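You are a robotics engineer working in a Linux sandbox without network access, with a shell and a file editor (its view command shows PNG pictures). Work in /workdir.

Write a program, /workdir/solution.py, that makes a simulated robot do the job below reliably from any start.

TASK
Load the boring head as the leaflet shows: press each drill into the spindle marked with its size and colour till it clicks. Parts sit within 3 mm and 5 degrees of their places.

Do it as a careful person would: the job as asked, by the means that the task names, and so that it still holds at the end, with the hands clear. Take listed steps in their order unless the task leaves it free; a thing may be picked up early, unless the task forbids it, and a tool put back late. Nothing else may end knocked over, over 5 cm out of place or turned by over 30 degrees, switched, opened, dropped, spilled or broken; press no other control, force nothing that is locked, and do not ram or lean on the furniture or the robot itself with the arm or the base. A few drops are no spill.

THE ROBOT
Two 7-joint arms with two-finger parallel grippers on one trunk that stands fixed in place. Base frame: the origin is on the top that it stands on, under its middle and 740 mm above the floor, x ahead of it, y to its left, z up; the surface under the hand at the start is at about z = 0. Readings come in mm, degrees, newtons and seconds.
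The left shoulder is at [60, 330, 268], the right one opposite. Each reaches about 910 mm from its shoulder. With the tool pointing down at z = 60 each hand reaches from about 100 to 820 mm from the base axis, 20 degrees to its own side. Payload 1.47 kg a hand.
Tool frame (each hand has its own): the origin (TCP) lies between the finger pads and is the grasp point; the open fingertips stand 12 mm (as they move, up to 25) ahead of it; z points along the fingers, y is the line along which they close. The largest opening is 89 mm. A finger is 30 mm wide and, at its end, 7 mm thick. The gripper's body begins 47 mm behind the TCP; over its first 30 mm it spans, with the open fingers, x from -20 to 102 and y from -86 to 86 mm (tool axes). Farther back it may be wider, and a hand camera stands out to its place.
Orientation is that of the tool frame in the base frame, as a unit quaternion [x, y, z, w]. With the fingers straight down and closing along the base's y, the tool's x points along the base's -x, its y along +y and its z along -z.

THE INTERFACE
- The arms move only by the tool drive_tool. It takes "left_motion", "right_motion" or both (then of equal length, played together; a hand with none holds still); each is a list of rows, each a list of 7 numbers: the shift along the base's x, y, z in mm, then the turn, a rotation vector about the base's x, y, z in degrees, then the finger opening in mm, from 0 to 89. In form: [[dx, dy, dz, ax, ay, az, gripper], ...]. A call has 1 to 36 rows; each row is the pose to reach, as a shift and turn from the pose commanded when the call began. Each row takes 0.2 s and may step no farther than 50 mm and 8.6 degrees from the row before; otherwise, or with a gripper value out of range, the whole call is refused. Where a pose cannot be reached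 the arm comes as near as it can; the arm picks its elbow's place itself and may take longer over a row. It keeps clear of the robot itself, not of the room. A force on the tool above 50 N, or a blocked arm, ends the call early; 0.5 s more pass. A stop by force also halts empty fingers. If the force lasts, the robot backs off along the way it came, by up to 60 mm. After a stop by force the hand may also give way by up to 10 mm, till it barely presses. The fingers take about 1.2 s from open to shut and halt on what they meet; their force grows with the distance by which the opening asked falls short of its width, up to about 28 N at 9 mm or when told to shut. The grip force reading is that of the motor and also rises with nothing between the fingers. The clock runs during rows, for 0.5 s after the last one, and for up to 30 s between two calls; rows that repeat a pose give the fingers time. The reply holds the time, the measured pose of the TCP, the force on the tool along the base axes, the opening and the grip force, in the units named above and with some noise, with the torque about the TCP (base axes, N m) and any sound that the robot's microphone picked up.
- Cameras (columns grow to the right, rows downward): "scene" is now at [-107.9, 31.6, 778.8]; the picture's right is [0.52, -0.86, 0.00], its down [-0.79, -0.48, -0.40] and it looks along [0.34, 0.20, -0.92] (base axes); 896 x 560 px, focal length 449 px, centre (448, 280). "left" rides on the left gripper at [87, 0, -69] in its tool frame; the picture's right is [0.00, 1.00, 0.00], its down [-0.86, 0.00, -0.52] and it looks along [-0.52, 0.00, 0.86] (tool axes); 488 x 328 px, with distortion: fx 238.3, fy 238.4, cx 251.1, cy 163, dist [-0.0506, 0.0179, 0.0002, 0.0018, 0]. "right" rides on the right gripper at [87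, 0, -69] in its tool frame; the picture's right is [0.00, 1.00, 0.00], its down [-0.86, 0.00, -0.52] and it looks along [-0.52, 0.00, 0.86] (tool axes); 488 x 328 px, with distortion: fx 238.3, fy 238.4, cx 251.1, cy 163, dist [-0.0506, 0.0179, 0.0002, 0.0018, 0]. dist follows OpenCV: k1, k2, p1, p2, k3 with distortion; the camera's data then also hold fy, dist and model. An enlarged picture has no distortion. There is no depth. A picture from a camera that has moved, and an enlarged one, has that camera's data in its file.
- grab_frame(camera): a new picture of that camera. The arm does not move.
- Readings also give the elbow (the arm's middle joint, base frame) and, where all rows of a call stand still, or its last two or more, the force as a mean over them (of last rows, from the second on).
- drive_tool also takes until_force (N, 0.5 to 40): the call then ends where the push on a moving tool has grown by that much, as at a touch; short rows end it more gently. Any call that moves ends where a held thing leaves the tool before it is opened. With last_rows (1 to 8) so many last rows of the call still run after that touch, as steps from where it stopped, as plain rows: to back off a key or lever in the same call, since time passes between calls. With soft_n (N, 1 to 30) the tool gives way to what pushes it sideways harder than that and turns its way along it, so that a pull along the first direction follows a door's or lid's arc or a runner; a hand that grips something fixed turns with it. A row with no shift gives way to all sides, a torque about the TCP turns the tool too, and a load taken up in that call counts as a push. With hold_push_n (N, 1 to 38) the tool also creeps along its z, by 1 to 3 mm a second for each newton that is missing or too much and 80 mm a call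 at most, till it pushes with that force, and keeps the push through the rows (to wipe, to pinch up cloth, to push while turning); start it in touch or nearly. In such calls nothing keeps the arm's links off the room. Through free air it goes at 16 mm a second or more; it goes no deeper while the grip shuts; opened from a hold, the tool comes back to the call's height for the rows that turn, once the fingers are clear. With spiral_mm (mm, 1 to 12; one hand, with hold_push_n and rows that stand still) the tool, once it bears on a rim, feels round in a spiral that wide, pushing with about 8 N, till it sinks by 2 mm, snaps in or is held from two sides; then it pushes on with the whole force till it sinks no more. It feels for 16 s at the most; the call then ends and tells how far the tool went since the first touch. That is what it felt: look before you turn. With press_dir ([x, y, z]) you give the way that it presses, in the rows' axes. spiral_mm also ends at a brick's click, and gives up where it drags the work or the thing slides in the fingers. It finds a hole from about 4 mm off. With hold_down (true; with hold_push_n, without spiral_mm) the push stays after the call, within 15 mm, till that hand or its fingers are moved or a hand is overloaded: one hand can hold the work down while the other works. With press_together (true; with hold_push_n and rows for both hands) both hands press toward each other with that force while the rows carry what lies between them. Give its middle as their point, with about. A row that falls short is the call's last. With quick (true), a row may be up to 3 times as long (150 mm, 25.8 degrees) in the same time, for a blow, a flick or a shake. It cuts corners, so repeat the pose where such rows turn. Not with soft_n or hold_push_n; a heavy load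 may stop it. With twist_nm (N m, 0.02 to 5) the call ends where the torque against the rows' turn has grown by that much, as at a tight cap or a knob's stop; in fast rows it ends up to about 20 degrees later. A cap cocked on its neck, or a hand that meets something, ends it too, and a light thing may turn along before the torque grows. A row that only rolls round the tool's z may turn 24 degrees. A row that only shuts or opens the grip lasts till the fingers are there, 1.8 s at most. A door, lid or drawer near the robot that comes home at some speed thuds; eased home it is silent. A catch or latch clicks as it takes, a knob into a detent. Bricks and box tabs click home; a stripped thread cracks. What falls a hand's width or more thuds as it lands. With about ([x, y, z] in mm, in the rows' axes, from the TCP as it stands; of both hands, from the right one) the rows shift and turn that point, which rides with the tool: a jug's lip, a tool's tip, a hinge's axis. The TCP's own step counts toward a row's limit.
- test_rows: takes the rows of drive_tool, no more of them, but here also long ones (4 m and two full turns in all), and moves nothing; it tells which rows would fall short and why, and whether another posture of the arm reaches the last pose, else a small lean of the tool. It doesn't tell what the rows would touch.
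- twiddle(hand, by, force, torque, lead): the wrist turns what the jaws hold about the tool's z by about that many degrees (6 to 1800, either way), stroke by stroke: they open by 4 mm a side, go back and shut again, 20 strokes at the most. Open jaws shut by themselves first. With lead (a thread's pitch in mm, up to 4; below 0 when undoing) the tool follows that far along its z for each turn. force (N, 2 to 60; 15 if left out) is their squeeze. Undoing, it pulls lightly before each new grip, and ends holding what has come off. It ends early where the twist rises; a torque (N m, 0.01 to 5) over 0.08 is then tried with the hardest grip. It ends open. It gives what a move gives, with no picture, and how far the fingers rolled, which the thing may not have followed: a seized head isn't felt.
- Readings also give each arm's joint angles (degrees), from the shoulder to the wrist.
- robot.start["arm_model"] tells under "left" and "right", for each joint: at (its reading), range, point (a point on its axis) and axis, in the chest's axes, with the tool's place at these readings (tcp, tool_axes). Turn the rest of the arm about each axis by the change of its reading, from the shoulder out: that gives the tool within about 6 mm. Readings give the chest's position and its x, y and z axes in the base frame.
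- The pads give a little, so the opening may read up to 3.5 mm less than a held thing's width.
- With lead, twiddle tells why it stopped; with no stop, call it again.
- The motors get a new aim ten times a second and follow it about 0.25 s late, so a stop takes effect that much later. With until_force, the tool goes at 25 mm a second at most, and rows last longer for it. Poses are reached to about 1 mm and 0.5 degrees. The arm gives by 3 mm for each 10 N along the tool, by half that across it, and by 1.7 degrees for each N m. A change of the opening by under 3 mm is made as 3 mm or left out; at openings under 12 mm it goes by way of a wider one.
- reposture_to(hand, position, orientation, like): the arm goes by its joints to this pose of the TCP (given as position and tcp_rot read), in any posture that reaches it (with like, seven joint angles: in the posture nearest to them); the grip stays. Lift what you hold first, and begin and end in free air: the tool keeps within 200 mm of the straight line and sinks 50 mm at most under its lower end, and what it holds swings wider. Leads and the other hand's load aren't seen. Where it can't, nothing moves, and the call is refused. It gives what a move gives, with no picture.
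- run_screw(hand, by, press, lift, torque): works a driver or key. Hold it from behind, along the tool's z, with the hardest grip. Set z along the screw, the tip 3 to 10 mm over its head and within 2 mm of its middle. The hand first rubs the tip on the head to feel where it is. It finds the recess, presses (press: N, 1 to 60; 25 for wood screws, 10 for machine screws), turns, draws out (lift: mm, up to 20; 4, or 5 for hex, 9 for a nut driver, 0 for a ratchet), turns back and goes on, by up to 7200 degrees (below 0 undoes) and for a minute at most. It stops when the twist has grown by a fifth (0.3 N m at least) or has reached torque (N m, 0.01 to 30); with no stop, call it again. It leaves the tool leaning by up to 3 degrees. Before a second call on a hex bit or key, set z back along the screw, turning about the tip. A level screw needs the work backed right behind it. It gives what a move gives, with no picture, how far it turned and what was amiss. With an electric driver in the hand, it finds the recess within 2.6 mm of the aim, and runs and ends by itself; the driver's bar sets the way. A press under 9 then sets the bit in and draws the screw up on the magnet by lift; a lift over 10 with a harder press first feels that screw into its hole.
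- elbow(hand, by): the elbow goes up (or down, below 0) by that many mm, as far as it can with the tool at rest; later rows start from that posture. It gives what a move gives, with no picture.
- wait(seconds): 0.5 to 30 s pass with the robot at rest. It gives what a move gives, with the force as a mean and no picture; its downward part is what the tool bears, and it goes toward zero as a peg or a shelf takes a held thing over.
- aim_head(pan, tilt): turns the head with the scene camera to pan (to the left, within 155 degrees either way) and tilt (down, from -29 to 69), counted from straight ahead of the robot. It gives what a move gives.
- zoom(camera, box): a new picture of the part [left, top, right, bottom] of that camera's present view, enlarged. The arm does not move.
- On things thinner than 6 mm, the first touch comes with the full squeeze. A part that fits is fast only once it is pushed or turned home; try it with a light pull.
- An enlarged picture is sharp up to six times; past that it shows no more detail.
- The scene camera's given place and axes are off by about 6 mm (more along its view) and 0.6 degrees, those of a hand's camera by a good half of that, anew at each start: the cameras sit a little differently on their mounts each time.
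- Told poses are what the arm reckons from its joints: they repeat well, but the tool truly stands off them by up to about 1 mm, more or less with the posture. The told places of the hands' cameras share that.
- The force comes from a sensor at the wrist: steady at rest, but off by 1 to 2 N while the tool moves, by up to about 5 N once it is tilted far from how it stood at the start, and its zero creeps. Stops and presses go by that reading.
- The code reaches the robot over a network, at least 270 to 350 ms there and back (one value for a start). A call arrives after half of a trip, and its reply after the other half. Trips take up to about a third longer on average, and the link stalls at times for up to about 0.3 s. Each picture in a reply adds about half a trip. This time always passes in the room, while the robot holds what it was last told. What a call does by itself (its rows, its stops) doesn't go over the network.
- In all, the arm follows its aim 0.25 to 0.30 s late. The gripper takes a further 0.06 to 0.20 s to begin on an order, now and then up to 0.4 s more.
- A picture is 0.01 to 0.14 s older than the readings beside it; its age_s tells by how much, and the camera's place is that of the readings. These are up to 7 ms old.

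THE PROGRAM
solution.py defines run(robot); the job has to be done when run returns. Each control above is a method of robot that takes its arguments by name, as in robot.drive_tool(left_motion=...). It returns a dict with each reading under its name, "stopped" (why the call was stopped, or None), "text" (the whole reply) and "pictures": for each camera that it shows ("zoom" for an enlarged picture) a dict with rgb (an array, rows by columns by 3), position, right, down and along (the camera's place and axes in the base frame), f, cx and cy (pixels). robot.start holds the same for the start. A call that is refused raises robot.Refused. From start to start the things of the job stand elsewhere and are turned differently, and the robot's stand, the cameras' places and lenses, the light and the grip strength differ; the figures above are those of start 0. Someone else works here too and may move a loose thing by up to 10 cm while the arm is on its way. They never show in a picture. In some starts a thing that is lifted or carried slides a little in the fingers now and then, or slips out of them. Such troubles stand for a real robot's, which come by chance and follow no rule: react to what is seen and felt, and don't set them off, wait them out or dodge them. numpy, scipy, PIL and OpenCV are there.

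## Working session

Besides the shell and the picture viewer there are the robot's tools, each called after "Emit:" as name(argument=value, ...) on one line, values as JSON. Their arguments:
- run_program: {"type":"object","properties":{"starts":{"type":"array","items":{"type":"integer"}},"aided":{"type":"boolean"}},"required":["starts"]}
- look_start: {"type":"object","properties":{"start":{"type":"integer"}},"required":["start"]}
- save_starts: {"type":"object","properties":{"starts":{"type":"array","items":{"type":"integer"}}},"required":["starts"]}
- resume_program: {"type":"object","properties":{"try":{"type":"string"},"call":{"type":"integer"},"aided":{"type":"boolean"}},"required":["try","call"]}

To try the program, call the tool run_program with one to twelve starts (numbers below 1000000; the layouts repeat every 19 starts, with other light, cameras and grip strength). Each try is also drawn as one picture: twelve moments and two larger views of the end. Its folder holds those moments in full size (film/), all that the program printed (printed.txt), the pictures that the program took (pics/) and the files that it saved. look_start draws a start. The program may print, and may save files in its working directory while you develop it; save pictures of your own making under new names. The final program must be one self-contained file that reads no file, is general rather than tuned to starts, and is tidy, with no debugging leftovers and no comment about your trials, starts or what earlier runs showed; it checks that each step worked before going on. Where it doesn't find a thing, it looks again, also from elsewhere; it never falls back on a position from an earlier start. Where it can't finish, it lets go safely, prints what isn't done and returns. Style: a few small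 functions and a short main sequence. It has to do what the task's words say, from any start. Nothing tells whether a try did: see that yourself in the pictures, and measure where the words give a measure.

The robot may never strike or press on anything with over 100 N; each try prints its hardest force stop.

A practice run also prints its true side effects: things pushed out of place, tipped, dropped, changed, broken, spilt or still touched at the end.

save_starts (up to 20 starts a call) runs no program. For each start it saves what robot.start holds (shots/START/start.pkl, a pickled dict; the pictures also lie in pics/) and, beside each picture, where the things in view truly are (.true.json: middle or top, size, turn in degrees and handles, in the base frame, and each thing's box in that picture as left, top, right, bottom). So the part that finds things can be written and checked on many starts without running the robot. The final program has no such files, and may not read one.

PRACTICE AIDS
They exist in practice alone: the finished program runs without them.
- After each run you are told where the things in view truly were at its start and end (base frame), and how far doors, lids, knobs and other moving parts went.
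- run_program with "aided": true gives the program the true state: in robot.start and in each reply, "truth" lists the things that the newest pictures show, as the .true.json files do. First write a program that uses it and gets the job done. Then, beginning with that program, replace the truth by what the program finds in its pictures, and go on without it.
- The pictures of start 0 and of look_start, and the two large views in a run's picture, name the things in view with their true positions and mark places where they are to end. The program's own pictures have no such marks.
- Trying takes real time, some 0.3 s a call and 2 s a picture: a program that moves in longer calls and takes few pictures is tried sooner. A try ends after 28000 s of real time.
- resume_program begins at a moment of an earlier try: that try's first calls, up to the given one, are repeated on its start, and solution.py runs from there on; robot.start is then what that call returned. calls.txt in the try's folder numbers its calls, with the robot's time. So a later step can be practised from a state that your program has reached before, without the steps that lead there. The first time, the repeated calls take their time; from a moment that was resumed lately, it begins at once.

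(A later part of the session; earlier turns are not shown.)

View /workdir/dev/m0.png

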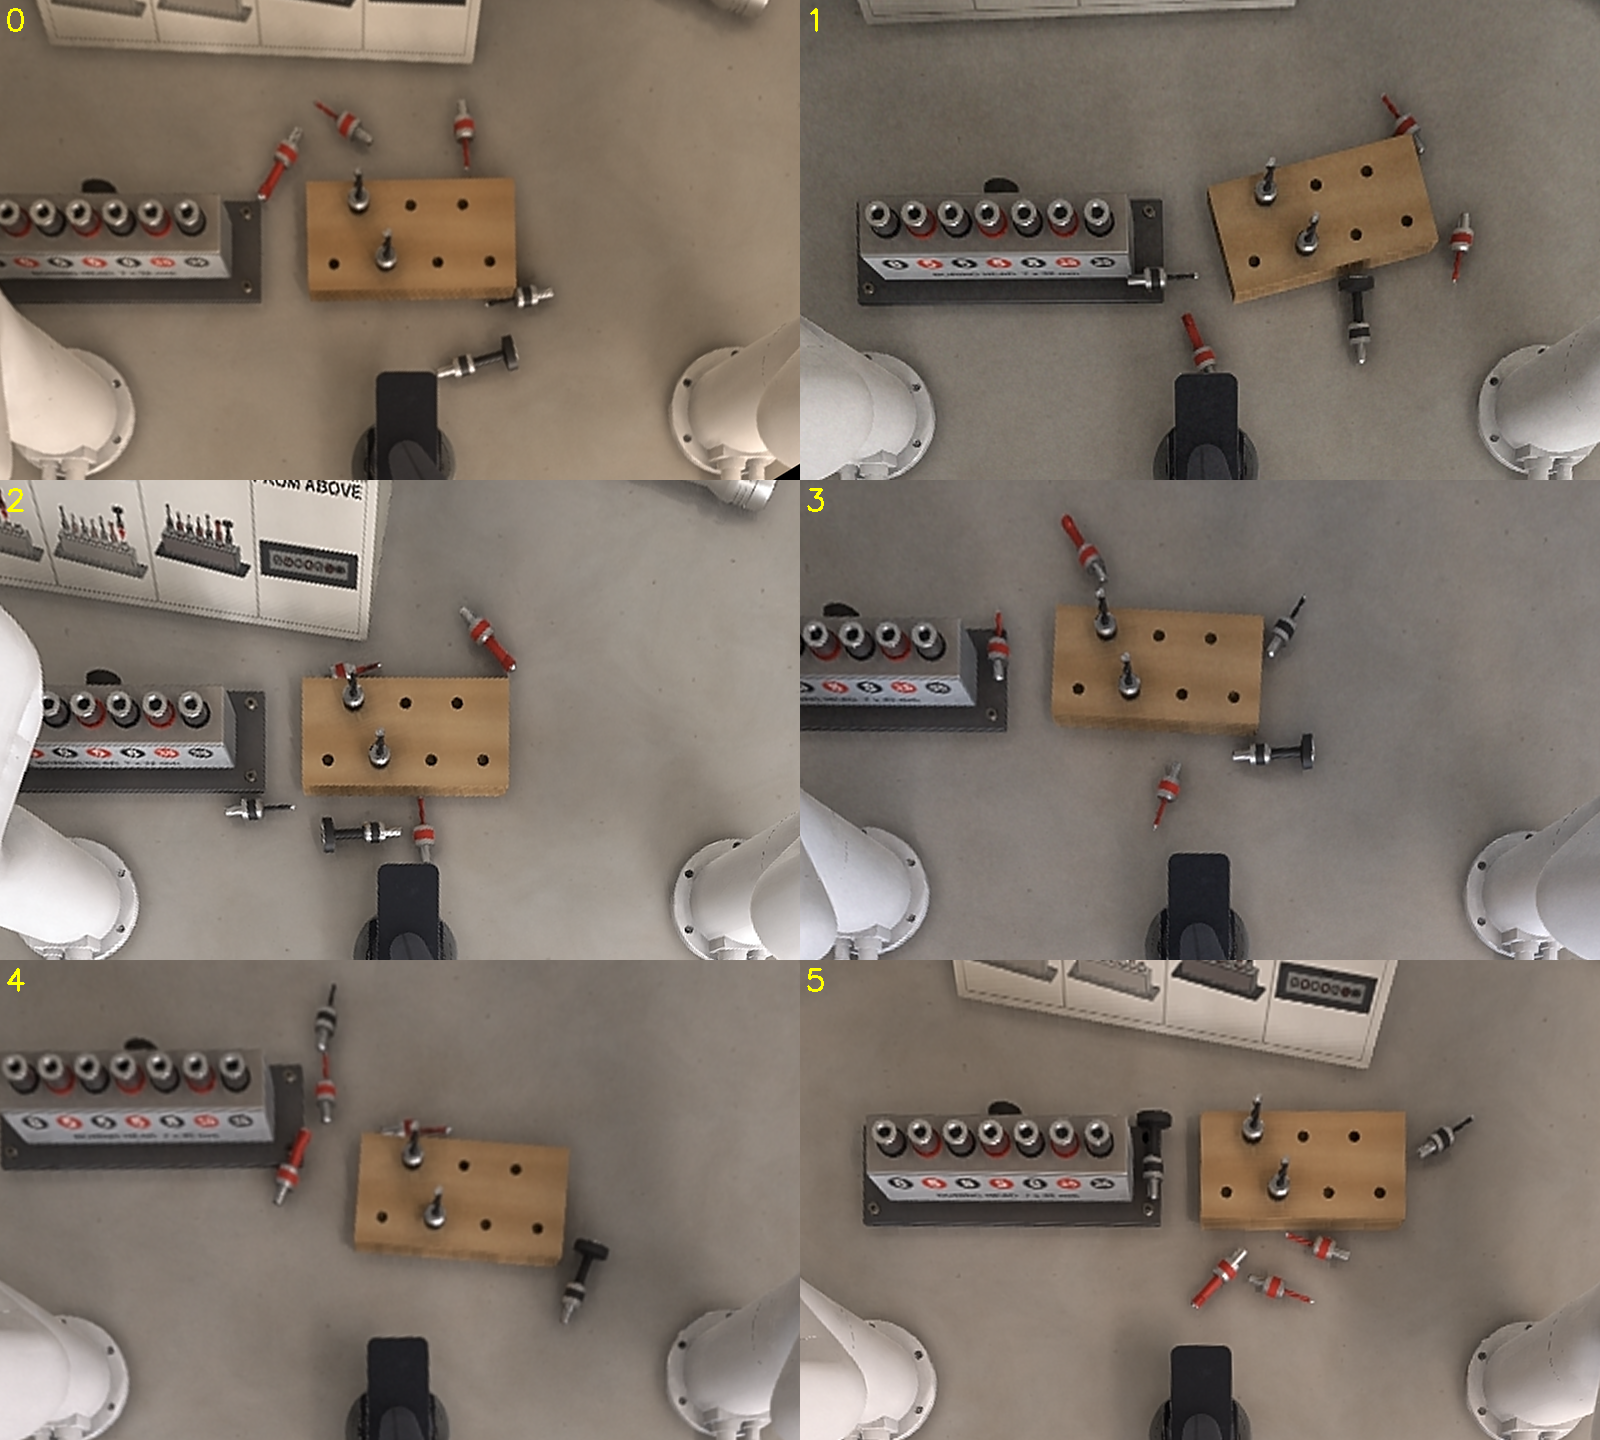

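View /workdir/dev/m1.png

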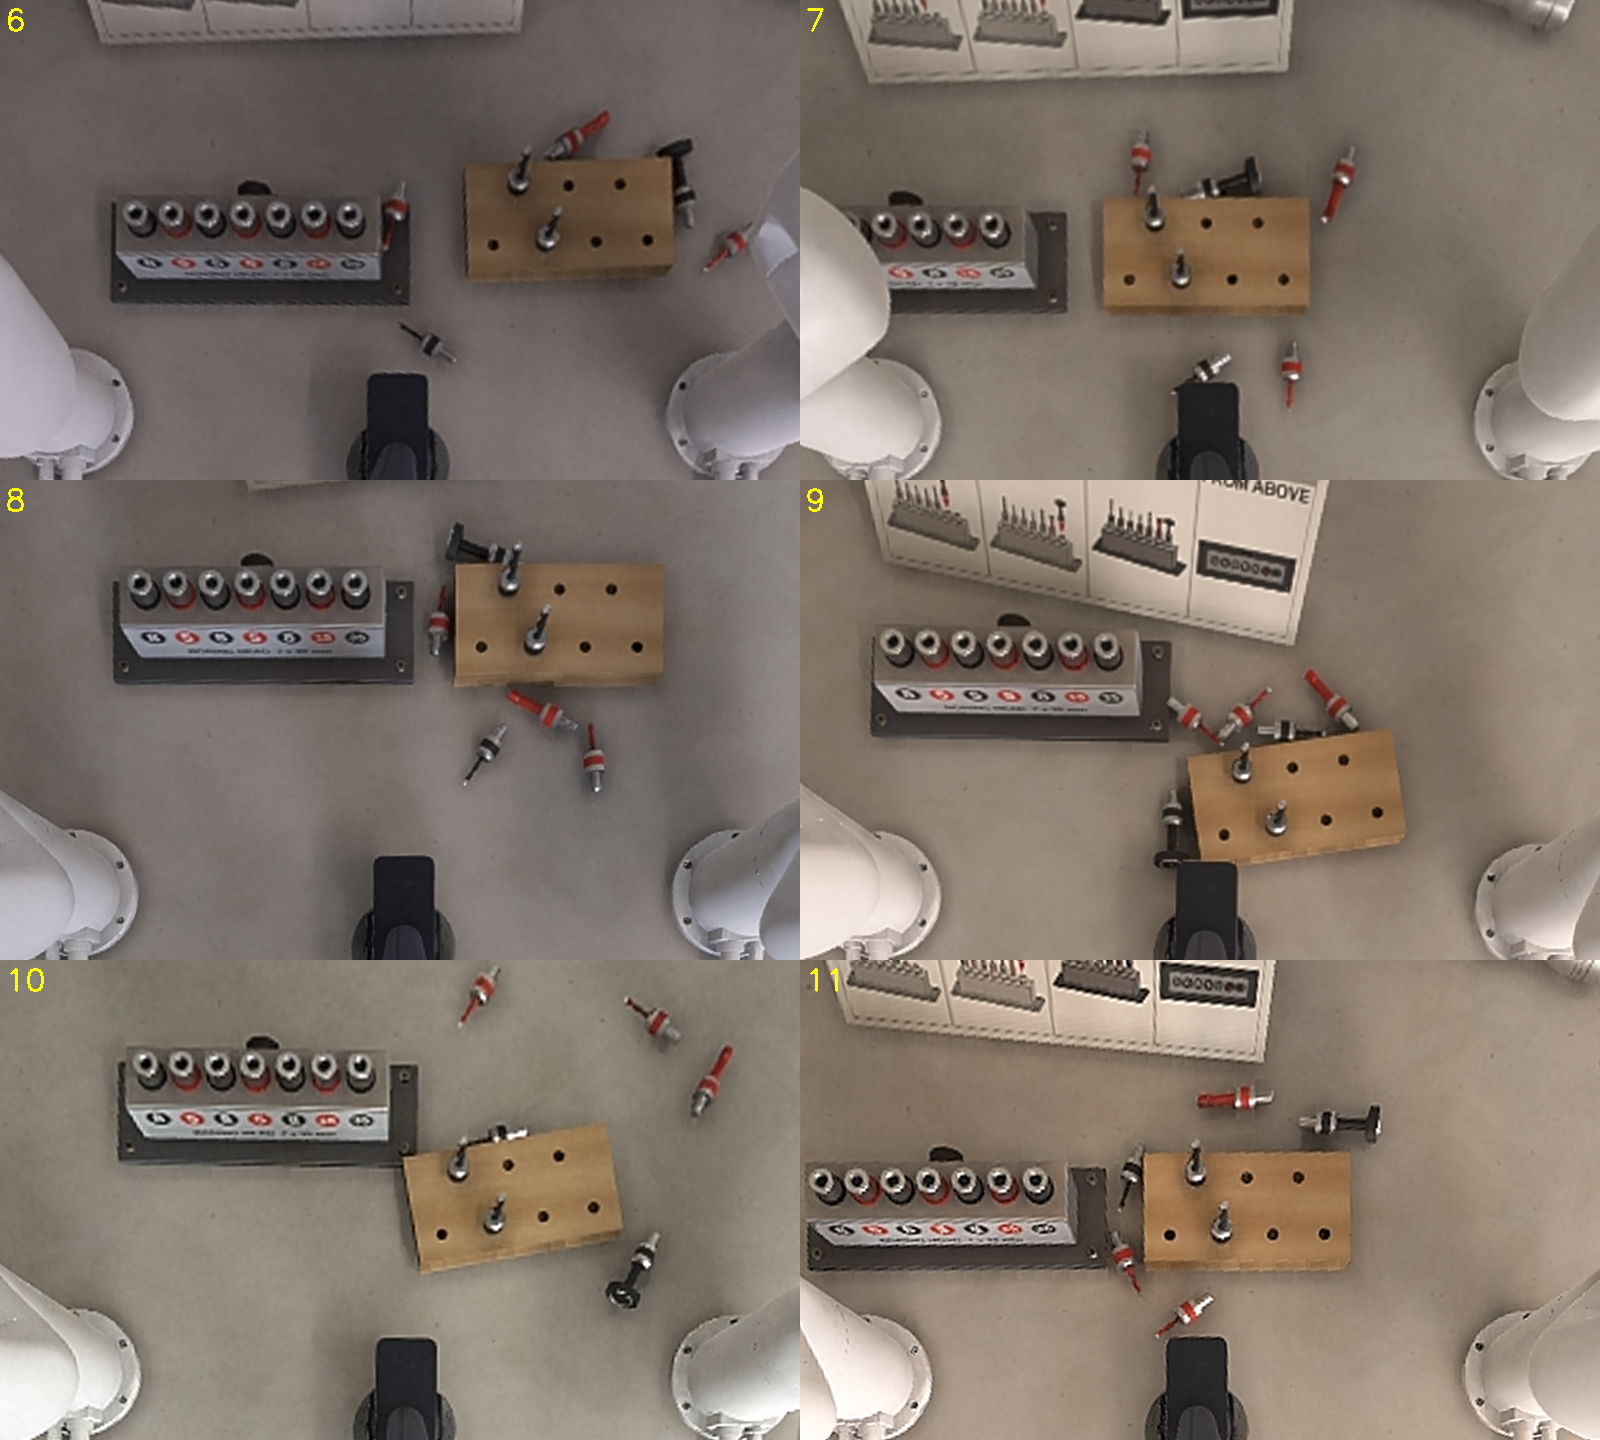

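View /workdir/dev/m2.png

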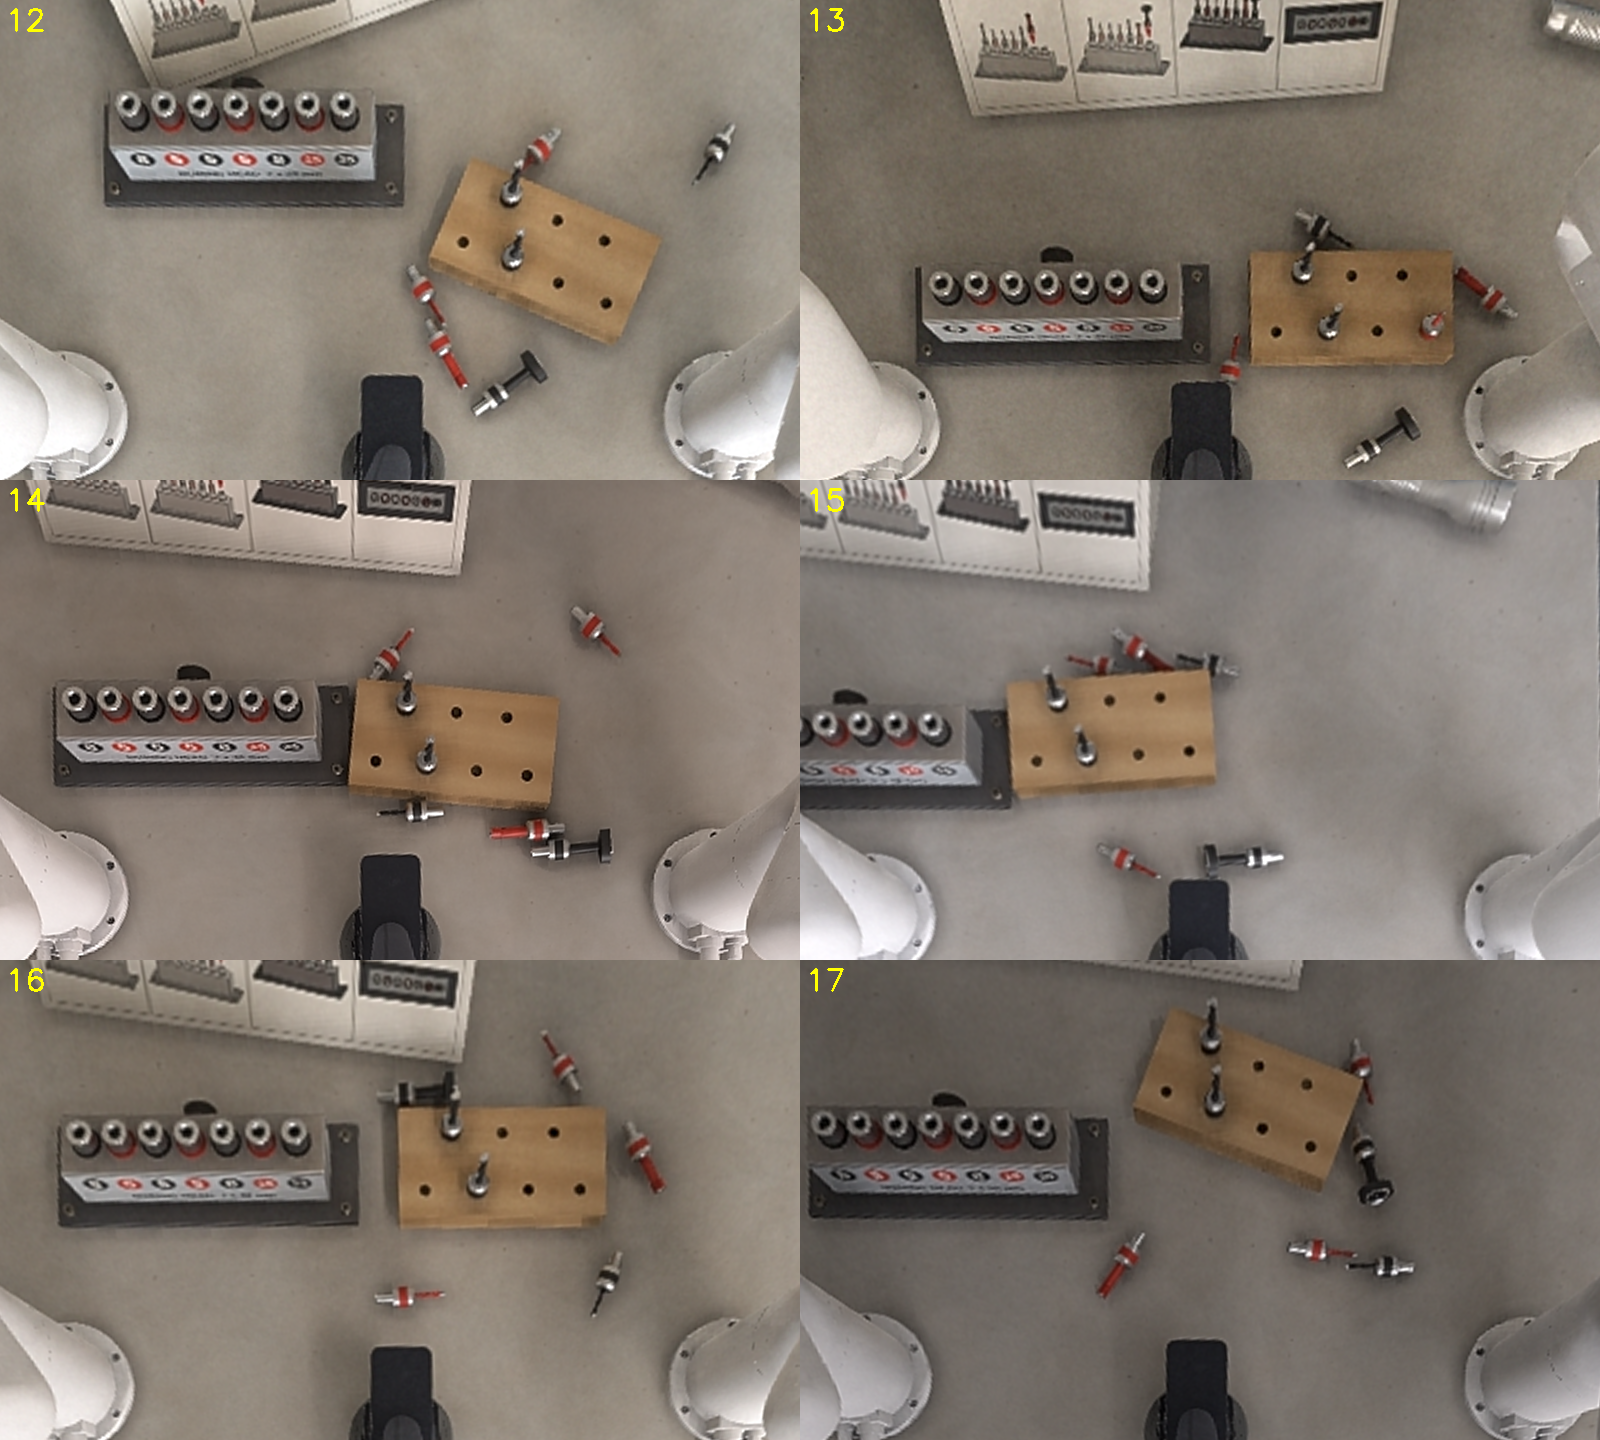

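```bash
cd /workdir; cat > solution.py <<'E'
import numpy as np, pickle
def run(robot):
    r=robot.drive_tool(left_motion=[[0,30*i,5*i,0,0,0,89] for i in range(1,11)],right_motion=[[-5*i,-20*i,0,0,0,0,89] for i in range(1,11)])
    print(r['text']); print({k:v for k,v in r.items() if k not in('text','pictures')}, list(r['pictures']))
    r=robot.aim_head(pan=5,tilt=52)
    print(r['text'], list(r['pictures']))
    p=robot.grab_frame(camera='scene')['pictures']['scene']
    def px(P):
        d=np.array(P)-p['position']; z=d@p['along']
        return p['cx']+p['f']*(d@p['right'])/z, p['cy']+p['f']*(d@p['down'])/z
    for P,w,h in (([513,134,133],140,100),([513,240,133],75,100),([513,20,133],75,100),([230,285,40],100,60),([320,30,10],80,50),([140,-80,10],60,45)):
        u,v=px(P)
        r=robot.zoom(camera='scene',box=[int(u-w),int(v-h),int(u+w),int(v+h)])
        print(r['text'],{a:(b if a!='rgb' else b.shape) for a,b in r['pictures']['zoom'].items()})
        print(r.get('truth'))
E
```

```text
(no output)
```

Emit:
run_program(starts=[0], aided=true)

```text
start 0: the program ran to its end; ended at 8 s after 9 calls; force stops 0; side effects: none; picture: runs/003_start0/film.png
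truly, at the start (base frame, mm): thick drill middle [198.0, 16.0, 55.0], turned -89.0 degrees; thin drill middle [346.0, 58.0, 10.0], turned -125.0 degrees; thin drill middle [171.0, -115.0, 10.0], turned -79.0 degrees; thin drill middle [331.0, -63.0, 10.0], turned 4.0 degrees; thick drill middle [253.0, 42.0, 55.0], turned -89.0 degrees; cam borer middle [305.0, 119.0, 10.0], turned 76.0 degrees; hinge borer middle [107.0, -73.0, 13.0], turned 14.0 degrees; boring head leaflet middle [513.0, 134.0, 133.0], turned -93.0 degrees; drill block middle [226.0, -9.0, 15.0], turned -89.0 degrees; torch middle [490.0, -280.0, 22.0], turned -110.0 degrees; chuck box middle [610.0, -210.0, 25.0], turned -86.0 degrees
truly, at the end (base frame, mm): thick drill middle [198.0, 16.0, 55.0], turned -89.0 degrees; thin drill middle [346.0, 58.0, 10.0], turned -125.0 degrees; thin drill middle [171.0, -115.0, 10.0], turned -79.0 degrees; thin drill middle [331.0, -63.0, 10.0], turned 4.0 degrees; thick drill middle [253.0, 42.0, 55.0], turned -89.0 degrees; cam borer middle [305.0, 119.0, 10.0], turned 76.0 degrees; hinge borer middle [107.0, -73.0, 13.0], turned 14.0 degrees; torch middle [490.0, -280.0, 22.0], turned -110.0 degrees; folding rule middle [450.0, 670.0, 17.0], turned -78.0 degrees; stop pin box middle [610.0, 530.0, 23.0], turned -95.0 degrees; steel parts dish middle [580.0, 710.0, 21.0], turned -90.0 degrees
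.0], 'yaw': 14.0, 'tilt': 82, 'foot_top_z': [-9.0, 35.0]}, {'name': 'torch', 'centre': [490.0, -280.0, 22.0], 'size': [167.0, 44.0, 44.0], 'yaw': -110.0, 'tilt': 0, 'foot_top_z': [0.0, 44.0], 'handles': [[497.0, -258.0, 18.0]]}, {'name': 'folding rule', 'centre': [450.0, 670.0, 17.0], 'size': [235.0, 17.0, 34.0], 'yaw': -78.0, 'tilt': 0, 'foot_top_z': [0.0, 34.0]}, {'name': 'stop pin box', 'centre': [610.0, 530.0, 23.0], 'size': [80.0, 60.0, 45.0], 'yaw': -95.0, 'tilt': 0, 'foot_top_z': [0.0, 45.0]}, {'name': 'steel parts dish', 'centre': [580.0, 710.0, 21.0], 'size': [150.0, 146.0, 42.0], 'yaw': -90.0, 'tilt': 0, 'foot_top_z': [0.0, 42.0]}]
6.22 times; it has an f, cx and cy of its own {'position': array([-81.7,   6.9, 796.7]), 'right': array([ 0.0876, -0.9962,  0.    ]), 'down': array([-0.7859, -0.0691, -0.6145]), 'along': array([ 0.6121,  0.0538, -0.7889]), 'f': 2791.4, 'cx': 56.0, 'cy': -889.8, 'age_s': 0.025, 'rgb': (560, 896, 3)}
[{'name': 'thick drill', 'centre': [198.0, 16.0, 55.0], 'size': [20.0, 20.0, 85.0], 'yaw': -89.0, 'tilt': 0, 'foot_top_z': [12.0, 97.0]}, {'name': 'thin drill', 'centre': [346.0, 58.0, 10.0], 'size': [20.0, 20.0, 69.0], 'yaw': -125.0, 'tilt': 90, 'foot_top_z': [0.0, 20.0]}, {'name': 'thin drill', 'centre': [171.0, -115.0, 10.0], 'size': [20.0, 20.0, 69.0], 'yaw': -79.0, 'tilt': 90, 'foot_top_z': [0.0, 20.0]}, {'name': 'thin drill', 'centre': [331.0, -63.0, 10.0], 'size': [20.0, 20.0, 69.0], 'yaw': 4.0, 'tilt': 90, 'foot_top_z': [0.0, 20.0]}, {'name': 'thick drill', 'centre': [253.0, 42.0, 55.0], 'size': [20.0, 20.0, 85.0], 'yaw': -89.0, 'tilt': 0, 'foot_top_z': [12.0, 97.0]}, {'name': 'cam borer', 'centre': [305.0, 119.0, 10.0], 'size': [20.0, 20.0, 75.0], 'yaw': 76.0, 'tilt': 94, 'foot_top_z': [-4.0, 24.0]}, {'name': 'hinge borer', 'centre':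 [107.0, -73.0, 13.0], 'size': [35.0, 34.0, 79.0], 'yaw': 14.0, 'tilt': 82, 'foot_top_z': [-9.0, 35.0]}, {'name': 'torch', 'centre': [490.0, -280.0, 22.0], 'size': [167.0, 44.0, 44.0], 'yaw': -110.0, 'tilt': 0, 'foot_top_z': [0.0, 44.0], 'handles': [[497.0, -258.0, 18.0]]}, {'name': 'folding rule', 'centre': [450.0, 670.0, 17.0], 'size': [235.0, 17.0, 34.0], 'yaw': -78.0, 'tilt': 0, 'foot_top_z': [0.0, 34.0]}, {'name': 'stop pin box', 'centre': [610.0, 530.0, 23.0], 'size': [80.0, 60.0, 45.0], 'yaw': -95.0, 'tilt': 0, 'foot_top_z': [0.0, 45.0]}, {'name': 'steel parts dish', 'centre': [580.0, 710.0, 21.0], 'size': [150.0, 146.0, 42.0], 'yaw': -90.0, 'tilt': 0, 'foot_top_z': [0.0, 42.0]}]
```

```bash
cd /workdir; ls runs/003_start0 runs/003_start0/*/; cut -c1-900 runs/003_start0/printed.txt | head -60; cat runs/003_start0/calls.txt | cut -c1-200
```

```text
runs/003_start0:
calls.txt
film
film.png
pics
printed.txt
solution.py

runs/003_start0/film/:
00_0s.png
01_0s.png
02_0s.png
03_5s.png
04_5s.png
05_5s.png
06_5s.png
07_5s.png
08_5s.png
09_8s.png
10_8s.png
11_8s.png

runs/003_start0/pics/:
000_left.json
000_left.png
000_right.json
000_right.png
000_scene.json
000_scene.png
003_scene.json
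003_scene.png
004_zoom.json
004_zoom.png
005_zoom.json
005_zoom.png
006_zoom.json
006_zoom.png
007_zoom.json
007_zoom.png
008_zoom.json
008_zoom.png
009_zoom.json
009_zoom.png
time: 2.8
left_position: [397.1, 538.4, 386.7]
left_tcp_rot: [0.0, 1.0, 0.0, 0.001]
left_ft_force: [-0.1, -0.1, 0.0]
left_wrist_torque: [0.02, -0.01, 0.0]
left_grip_width: 88.9
left_grasp_force: 0.0
left_joint angles: [69.2, -56.3, -53.5, 101.9, -46.1, 111.7, -168.7]
left_elbow: [19.0, 557.0, 456.1]
right_position: [329.9, -292.8, 382.9]
right_tcp_rot: [0.0, 1.0, 0.001, 0.0]
right_ft_force: [0.0, -0.2, -0.3]
right_wrist_torque: [0.04, 0.0, -0.01]
right_grip_width: 88.9
right_grasp_force: 0.0
right_joint angles: [39.4, -41.7, -18.8, 124.2, -12.4, 95.7, -156.1]
right_elbow: [-51.2, -443.3, 519.9]
left joints allow a turn about the tool's z of: [30.0, -360.0]
right joints allow a turn about the tool's z of: [360.0, -100.0]
chest position: [0.2, -0.1, 268.1]
chest axes: [[1.0, 0.0, 0.0], [0.0, 1.0, 0.0], [0.0, 0.0, 1.0]]
head pan, tilt: [31.2, 66.7]
{'stopped': None, 'time': 2.8, 'left_position': [397.1, 538.4, 386.7], 'left_tcp_rot': [0.0, 1.0, 0.0, 0.001], 'left_ft_force': [-0.1, -0.1, 0.0], 'left_wrist_torque': [0.02, -0.01, 0.0], 'left_grip_width': 88.9, 'left_grasp_force': 0.0, 'left_joint angles': [69.2, -56.3, -53.5, 101.9, -46.1, 111.7, -168.7], 'left_elbow': [19.0, 557.0, 456.1], 'right_position': [329.9, -292.8, 382.9], 'right_tcp_rot': [0.0, 1.0, 0.001, 0.0], 'right_ft_force': [0.0, -0.2, -0.3], 'right_wrist_torque': [0.04, 0.0, -0.01], 'right_grip_width': 88.9, 'right_grasp_force': 0.0, 'right_joint angles': [39.4, -41.7, -18.8, 124.2, -12.4, 95.7, -156.1], 'right_elbow': [-51.2, -443.3, 519.9], "left joints allow a turn about the tool's z of": [30.0, -360.0], "right joints allow a turn about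 the tool's z of": [360.0, -100.0], 'chest position': [0.2, -0.1, 268.1], 'chest axes': [[1.0, 0.0, 0.0], [0.0, 1.0, 0.0], [0.0, 0.
time: 4.3
left_position: [397.3, 537.8, 386.7]
left_tcp_rot: [0.0, 1.0, 0.002, 0.001]
left_ft_force: [-0.1, -0.1, 0.1]
left_wrist_torque: [0.02, -0.02, 0.0]
left_grip_width: 88.9
left_grasp_force: 0.1
left_joint angles: [69.1, -56.3, -53.4, 102.0, -46.2, 111.6, -168.6]
left_elbow: [18.9, 557.0, 457.1]
right_position: [330.2, -292.6, 383.3]
right_tcp_rot: [0.0, 1.0, 0.0, 0.0]
right_ft_force: [0.2, 0.0, 0.0]
right_wrist_torque: [0.01, 0.02, 0.0]
right_grip_width: 88.9
right_grasp_force: 0.0
right_joint angles: [39.4, -41.5, -18.8, 124.1, -12.4, 95.8, -156.1]
right_elbow: [-51.2, -443.3, 519.9]
chest position: [0.2, -0.1, 268.1]
chest axes: [[1.0, 0.0, 0.0], [0.0, 1.0, 0.0], [0.0, 0.0, 1.0]]
head pan, tilt: [5.0, 52.1] []
2.80 times; it has an f, cx and cy of its own {'position': array([-81.7,   6.9, 796.7]), 'right': array([ 0.0876, -0.9962,  0.    ]), 'down': array([-0.7859, -0.0691, -0.6145]), 'along': array([ 0.6121,  0.0538, -0.7889]), 'f': 1256.1, 'cx': 554.4, 'cy': 378.0, 'age_s': 0.053, 'rgb': (560, 896, 3)}
[{'name': 'thick drill', 'centre': [198.0, 16.0, 55.0], 'size': [20.0, 20.0, 85.0], 'yaw': -89.0, 'tilt': 0, 'foot_top_z': [12.0, 97.0]}, {'name': 'thin drill', 'centre': [346.0, 58.0, 10.0], 'size': [20.0, 20.0, 69.0], 'yaw': -125.0, 'tilt': 90, 'foot_top_z': [0.0, 20.0]}, {'name': 'thin drill', 'centre': [171.0, -115.0, 10.0], 'size': [20.0, 20.0, 69.0], 'yaw': -79.0, 'tilt': 90, 'foot_top_z': [0.0, 20.0]}, {'name': 'thin drill', 'centre': [331.0, -63.0, 10.0], 'size': [20.0, 20.0, 69.0], 'yaw': 4.0, 'tilt': 90, 'foot_top_z': [0.0, 20.0]}, {'name': 'thick drill', 'centre': [253.0, 42.0, 55.0], 'size': [20.0, 20.0, 85.0], 'yaw': -89.0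, 'tilt': 0, 'foot_top_z': [12.0, 97.0]}, {'name': 'cam borer', 'centre': [305.0, 119.0, 10.0], 'size': [20.0, 20.0, 75.0], 'yaw': 76.0, 'tilt': 94, 'foot_top_z': [-4.0, 24.0]}, {'name': 'hinge borer', 'centre': [107.0, -73.0, 13.0], 'size': [35.0, 34.0, 79
2.80 times; it has an f, cx and cy of its own {'position': array([-81.7,   6.9, 796.7]), 'right': array([ 0.0876, -0.9962,  0.    ]), 'down': array([-0.7859, -0.0691, -0.6145]), 'along': array([ 0.6121,  0.0538, -0.7889]), 'f': 1256.1, 'cx': 700.0, 'cy': 386.4, 'age_s': 0.055, 'rgb': (560, 896, 3)}
[{'name': 'thick drill', 'centre': [198.0, 16.0, 55.0], 'size': [20.0, 20.0, 85.0], 'yaw': -89.0, 'tilt': 0, 'foot_top_z': [12.0, 97.0]}, {'name': 'thin drill', 'centre': [346.0, 58.0, 10.0], 'size': [20.0, 20.0, 69.0], 'yaw': -125.0, 'tilt': 90, 'foot_top_z': [0.0, 20.0]}, {'name': 'thin drill', 'centre': [171.0, -115.0, 10.0], 'size': [20.0, 20.0, 69.0], 'yaw': -79.0, 'tilt': 90, 'foot_top_z': [0.0, 20.0]}, {'name': 'thin drill', 'centre': [331.0, -63.0, 10.0], 'size': [20.0, 20.0, 69.0], 'yaw': 4.0, 'tilt': 90, 'foot_top_z': [0.0, 20.0]}, {'name': 'thick drill', 'centre': [253.0, 42.0, 55.0], 'size': [20.0, 20.0, 85.0], 'yaw': -89.0, 'tilt': 0, 'foot_top_z': [12.0, 97.0]}, {'name': 'cam borer', 'centre': [305.0, 119.0, 10.0], 'size': [20.0, 20.0, 75.0], 'yaw': 76.0, 'tilt': 94, 'foot_top_z': [-4.0, 24.0]}, {'name': 'hinge borer', 'centre': [107.0, -73.0, 13.0], 'size': [35.0, 34.0, 79
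2.80 times; it has an f, cx and cy of its own {'position': array([-81.7,   6.9, 796.7]), 'right': array([ 0.0876, -0.9962,  0.    ]), 'down': array([-0.7859, -0.0691, -0.6145]), 'along': array([ 0.6121,  0.0538, -0.7889]), 'f': 1256.1, 'cx': 394.8, 'cy': 366.8, 'age_s': 0.047, 'rgb': (560, 896, 3)}
[{'name': 'thick drill', 'centre': [198.0, 16.0, 55.0], 'size': [20.0, 20.0, 85.0], 'yaw': -89.0, 'tilt': 0, 'foot_top_z': [12.0, 97.0]}, {'name': 'thin drill', 'centre': [346.0, 58.0, 10.0], 'size': [20.0, 20.0, 69.0], 'yaw': -125.0, 'tilt': 90, 'foot_top_z': [0.0, 20.0]}, {'name': 'thin drill', 'centre': [171.0, -115.0, 10.0], 'size': [20.0, 20.0, 69.0], 'yaw': -79.0, 'tilt': 90, 'foot_top_z': [0.0, 20.0]}, {'name': 'thin drill', 'centre': [331.0, -63.0, 10.0], 'size': [20.0, 20.0, 69.0], 'yaw': 4.0, 'tilt': 90, 'foot_top_z': [0.0, 20.0]}, {'name': 'thick drill', 'centre': [253.0, 42.0, 55.0], 'size': [20.0, 20.0, 85.0], 'yaw': -89.0, 'tilt': 0, 'foot_top_z': [12.0, 97.0]}, {'name': 'cam borer', 'centre': [305.0, 119.0, 10.0], 'size': [20.0, 20.0, 75.0], 'yaw': 76.0, 'tilt': 94, 'foot_top_z': [-4.0, 24.0]}, {'name': 'hinge borer', 'centre': [107.0, -73.0, 13.0], 'size': [35.0, 34.0, 79
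4.48 times; it has an f, cx and cy of its own {'position': array([-81.7,   6.9, 796.7]), 'right': array([ 0.0876, -0.9962,  0.    ]), 'down': array([-0.7859, -0.0691, -0.6145]), 'along': array([ 0.6121,  0.0538, -0.7889]), 'f': 2009.8, 'cx': 1075.2, 'cy': -221.8, 'age_s': 0.04, 'rgb': (560, 896, 3)}
[{'name': 'thick drill', 'centre': [198.0, 16.0, 55.0], 'size': [20.0, 20.0, 85.0], 'yaw': -89.0, 'tilt': 0, 'foot_top_z': [12.0, 97.0]}, {'name': 'thin drill', 'centre': [346.0, 58.0, 10.0], 'size': [20.0, 20.0, 69.0], 'yaw': -125.0, 'tilt': 90, 'foot_top_z': [0.0, 20.0]}, {'name': 'thin drill', 'centre': [171.0, -115.0, 10.0], 'size': [20.0, 20.0, 69.0], 'yaw': -79.0, 'tilt': 90, 'foot_top_z': [0.0, 20.0]}, {'name': 'thin drill', 'centre': [331.0, -63.0, 10.0], 'size': [20.0, 20.0, 69.0], 'yaw': 4.0, 'tilt': 90, 'foot_top_z': [0.0, 20.0]}, {'name': 'thick drill', 'centre': [253.0, 42.0, 55.0], 'size': [20.0, 20.0, 85.0], 'yaw': -89.0, 'tilt': 0, 'foot_top_z': [12.0, 97.0]}, {'name': 'cam borer', 'centre': [305.0, 119.0, 10.0], 'size': [20.0, 20.0, 75.0], 'yaw': 76.0, 'tilt': 94, 'foot_top_z': [-4.0, 24.0]}, {'name': 'hinge borer', 'centre': [107.0, -73.0, 13.0], 'size': [35.0, 34.0, 79
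5.60 times; it has an f, cx and cy of its own {'position': array([-81.7,   6.9, 796.7]), 'right': array([ 0.0876, -0.9962,  0.    ]), 'down': array([-0.7859, -0.0691, -0.6145]), 'along': array([ 0.6121,  0.0538, -0.7889]), 'f': 2512.3, 'cx': 414.4, 'cy': -196.0, 'age_s': 0.032, 'rgb': (560, 896, 3)}
[{'name': 'thick drill', 'centre': [198.0, 16.0, 55.0], 'size': [20.0, 20.0, 85.0], 'yaw': -89.0, 'tilt': 0, 'foot_top_z': [12.0, 97.0]}, {'name': 'thin drill', 'centre': [346.0, 58.0, 10.0], 'size': [20.0, 20.0, 69.0], 'yaw': -125.0, 'tilt': 90, 'foot_top_z': [0.0, 20.0]}, {'name': 'thin drill', 'centre': [171.0, -115.0, 10.0], 'size': [20.0, 20.0, 69.0], 'yaw': -79.0, 'tilt': 90, 'foot_top_z': [0.0, 20.0]}, {'name': 'thin drill', 'centre': [331.0, -63.0, 10.0], 'size': [20.0, 20.0, 69.0], 'yaw': 4.0, 'tilt': 90, 'foot_top_z': [0.0, 20.0]}, {'name': 'thick drill', 'centre': [253.0, 42.0, 55.0], 'size': [20.0, 20.0, 85.0], 'yaw': -89.0, 'tilt': 0, 'foot_top_z': [12.0, 97.0]}, {'name': 'cam borer', 'centre': [305.0, 119.0, 10.0], 'size': [20.0, 20.0, 75.0], 'yaw': 76.0, 'tilt': 94, 'foot_top_z': [-4.0, 24.0]}, {'name': 'hinge borer', 'centre': [107.0, -73.0, 13.0], 'size': [35.0, 34.0, 79
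6.22 times; it has an f, cx and cy of its own {'position': array([-81.7,   6.9, 796.7]), 'right': array([ 0.0876, -0.9962,  0.    ]), 'down': array([-0.7859, -0.0691, -0.6145]), 'along': array([ 0.6121,  0.0538, -0.7889]), 'f': 2791.4, 'cx': 56.0, 'cy': -889.8, 'age_s': 0.025, 'rgb': (560, 896, 3)}
[{'name': 'thick drill', 'centre': [198.0, 16.0, 55.0], 'size': [20.0, 20.0, 85.0], 'yaw': -89.0, 'tilt': 0, 'foot_top_z': [12.0, 97.0]}, {'name': 'thin drill', 'centre': [346.0, 58.0, 10.0], 'size': [20.0, 20.0, 69.0], 'yaw': -125.0, 'tilt': 90, 'foot_top_z': [0.0, 20.0]}, {'name': 'thin drill', 'centre': [171.0, -115.0, 10.0], 'size': [20.0, 20.0, 69.0], 'yaw': -79.0, 'tilt': 90, 'foot_top_z': [0.0, 20.0]}, {'name': 'thin drill', 'centre': [331.0, -63.0, 10.0], 'size': [20.0, 20.0, 69.0], 'yaw': 4.0, 'tilt': 90, 'foot_top_z': [0.0, 20.0]}, {'name': 'thick drill', 'centre': [253.0, 42.0, 55.0], 'size': [20.0, 20.0, 85.0], 'yaw': -89.0, 'tilt': 0, 'foot_top_z': [12.0, 97.0]}, {'name': 'cam borer', 'centre': [305.0, 119.0, 10.0], 'size': [20.0, 20.0, 75.0], 'yaw': 76.0, 'tilt': 94, 'foot_top_z': [-4.0, 24.0]}, {'name': 'hinge borer', 'centre': [107.0, -73.0, 13.0], 'size': [35.0, 34.0, 79
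1 2.8 s drive_tool
2 4.3 s aim_head
3 4.6 s grab_frame
4 5.1 s zoom
5 5.6 s zoom
6 6.0 s zoom
7 6.5 s zoom
8 7.0 s zoom
9 7.4 s zoom
```

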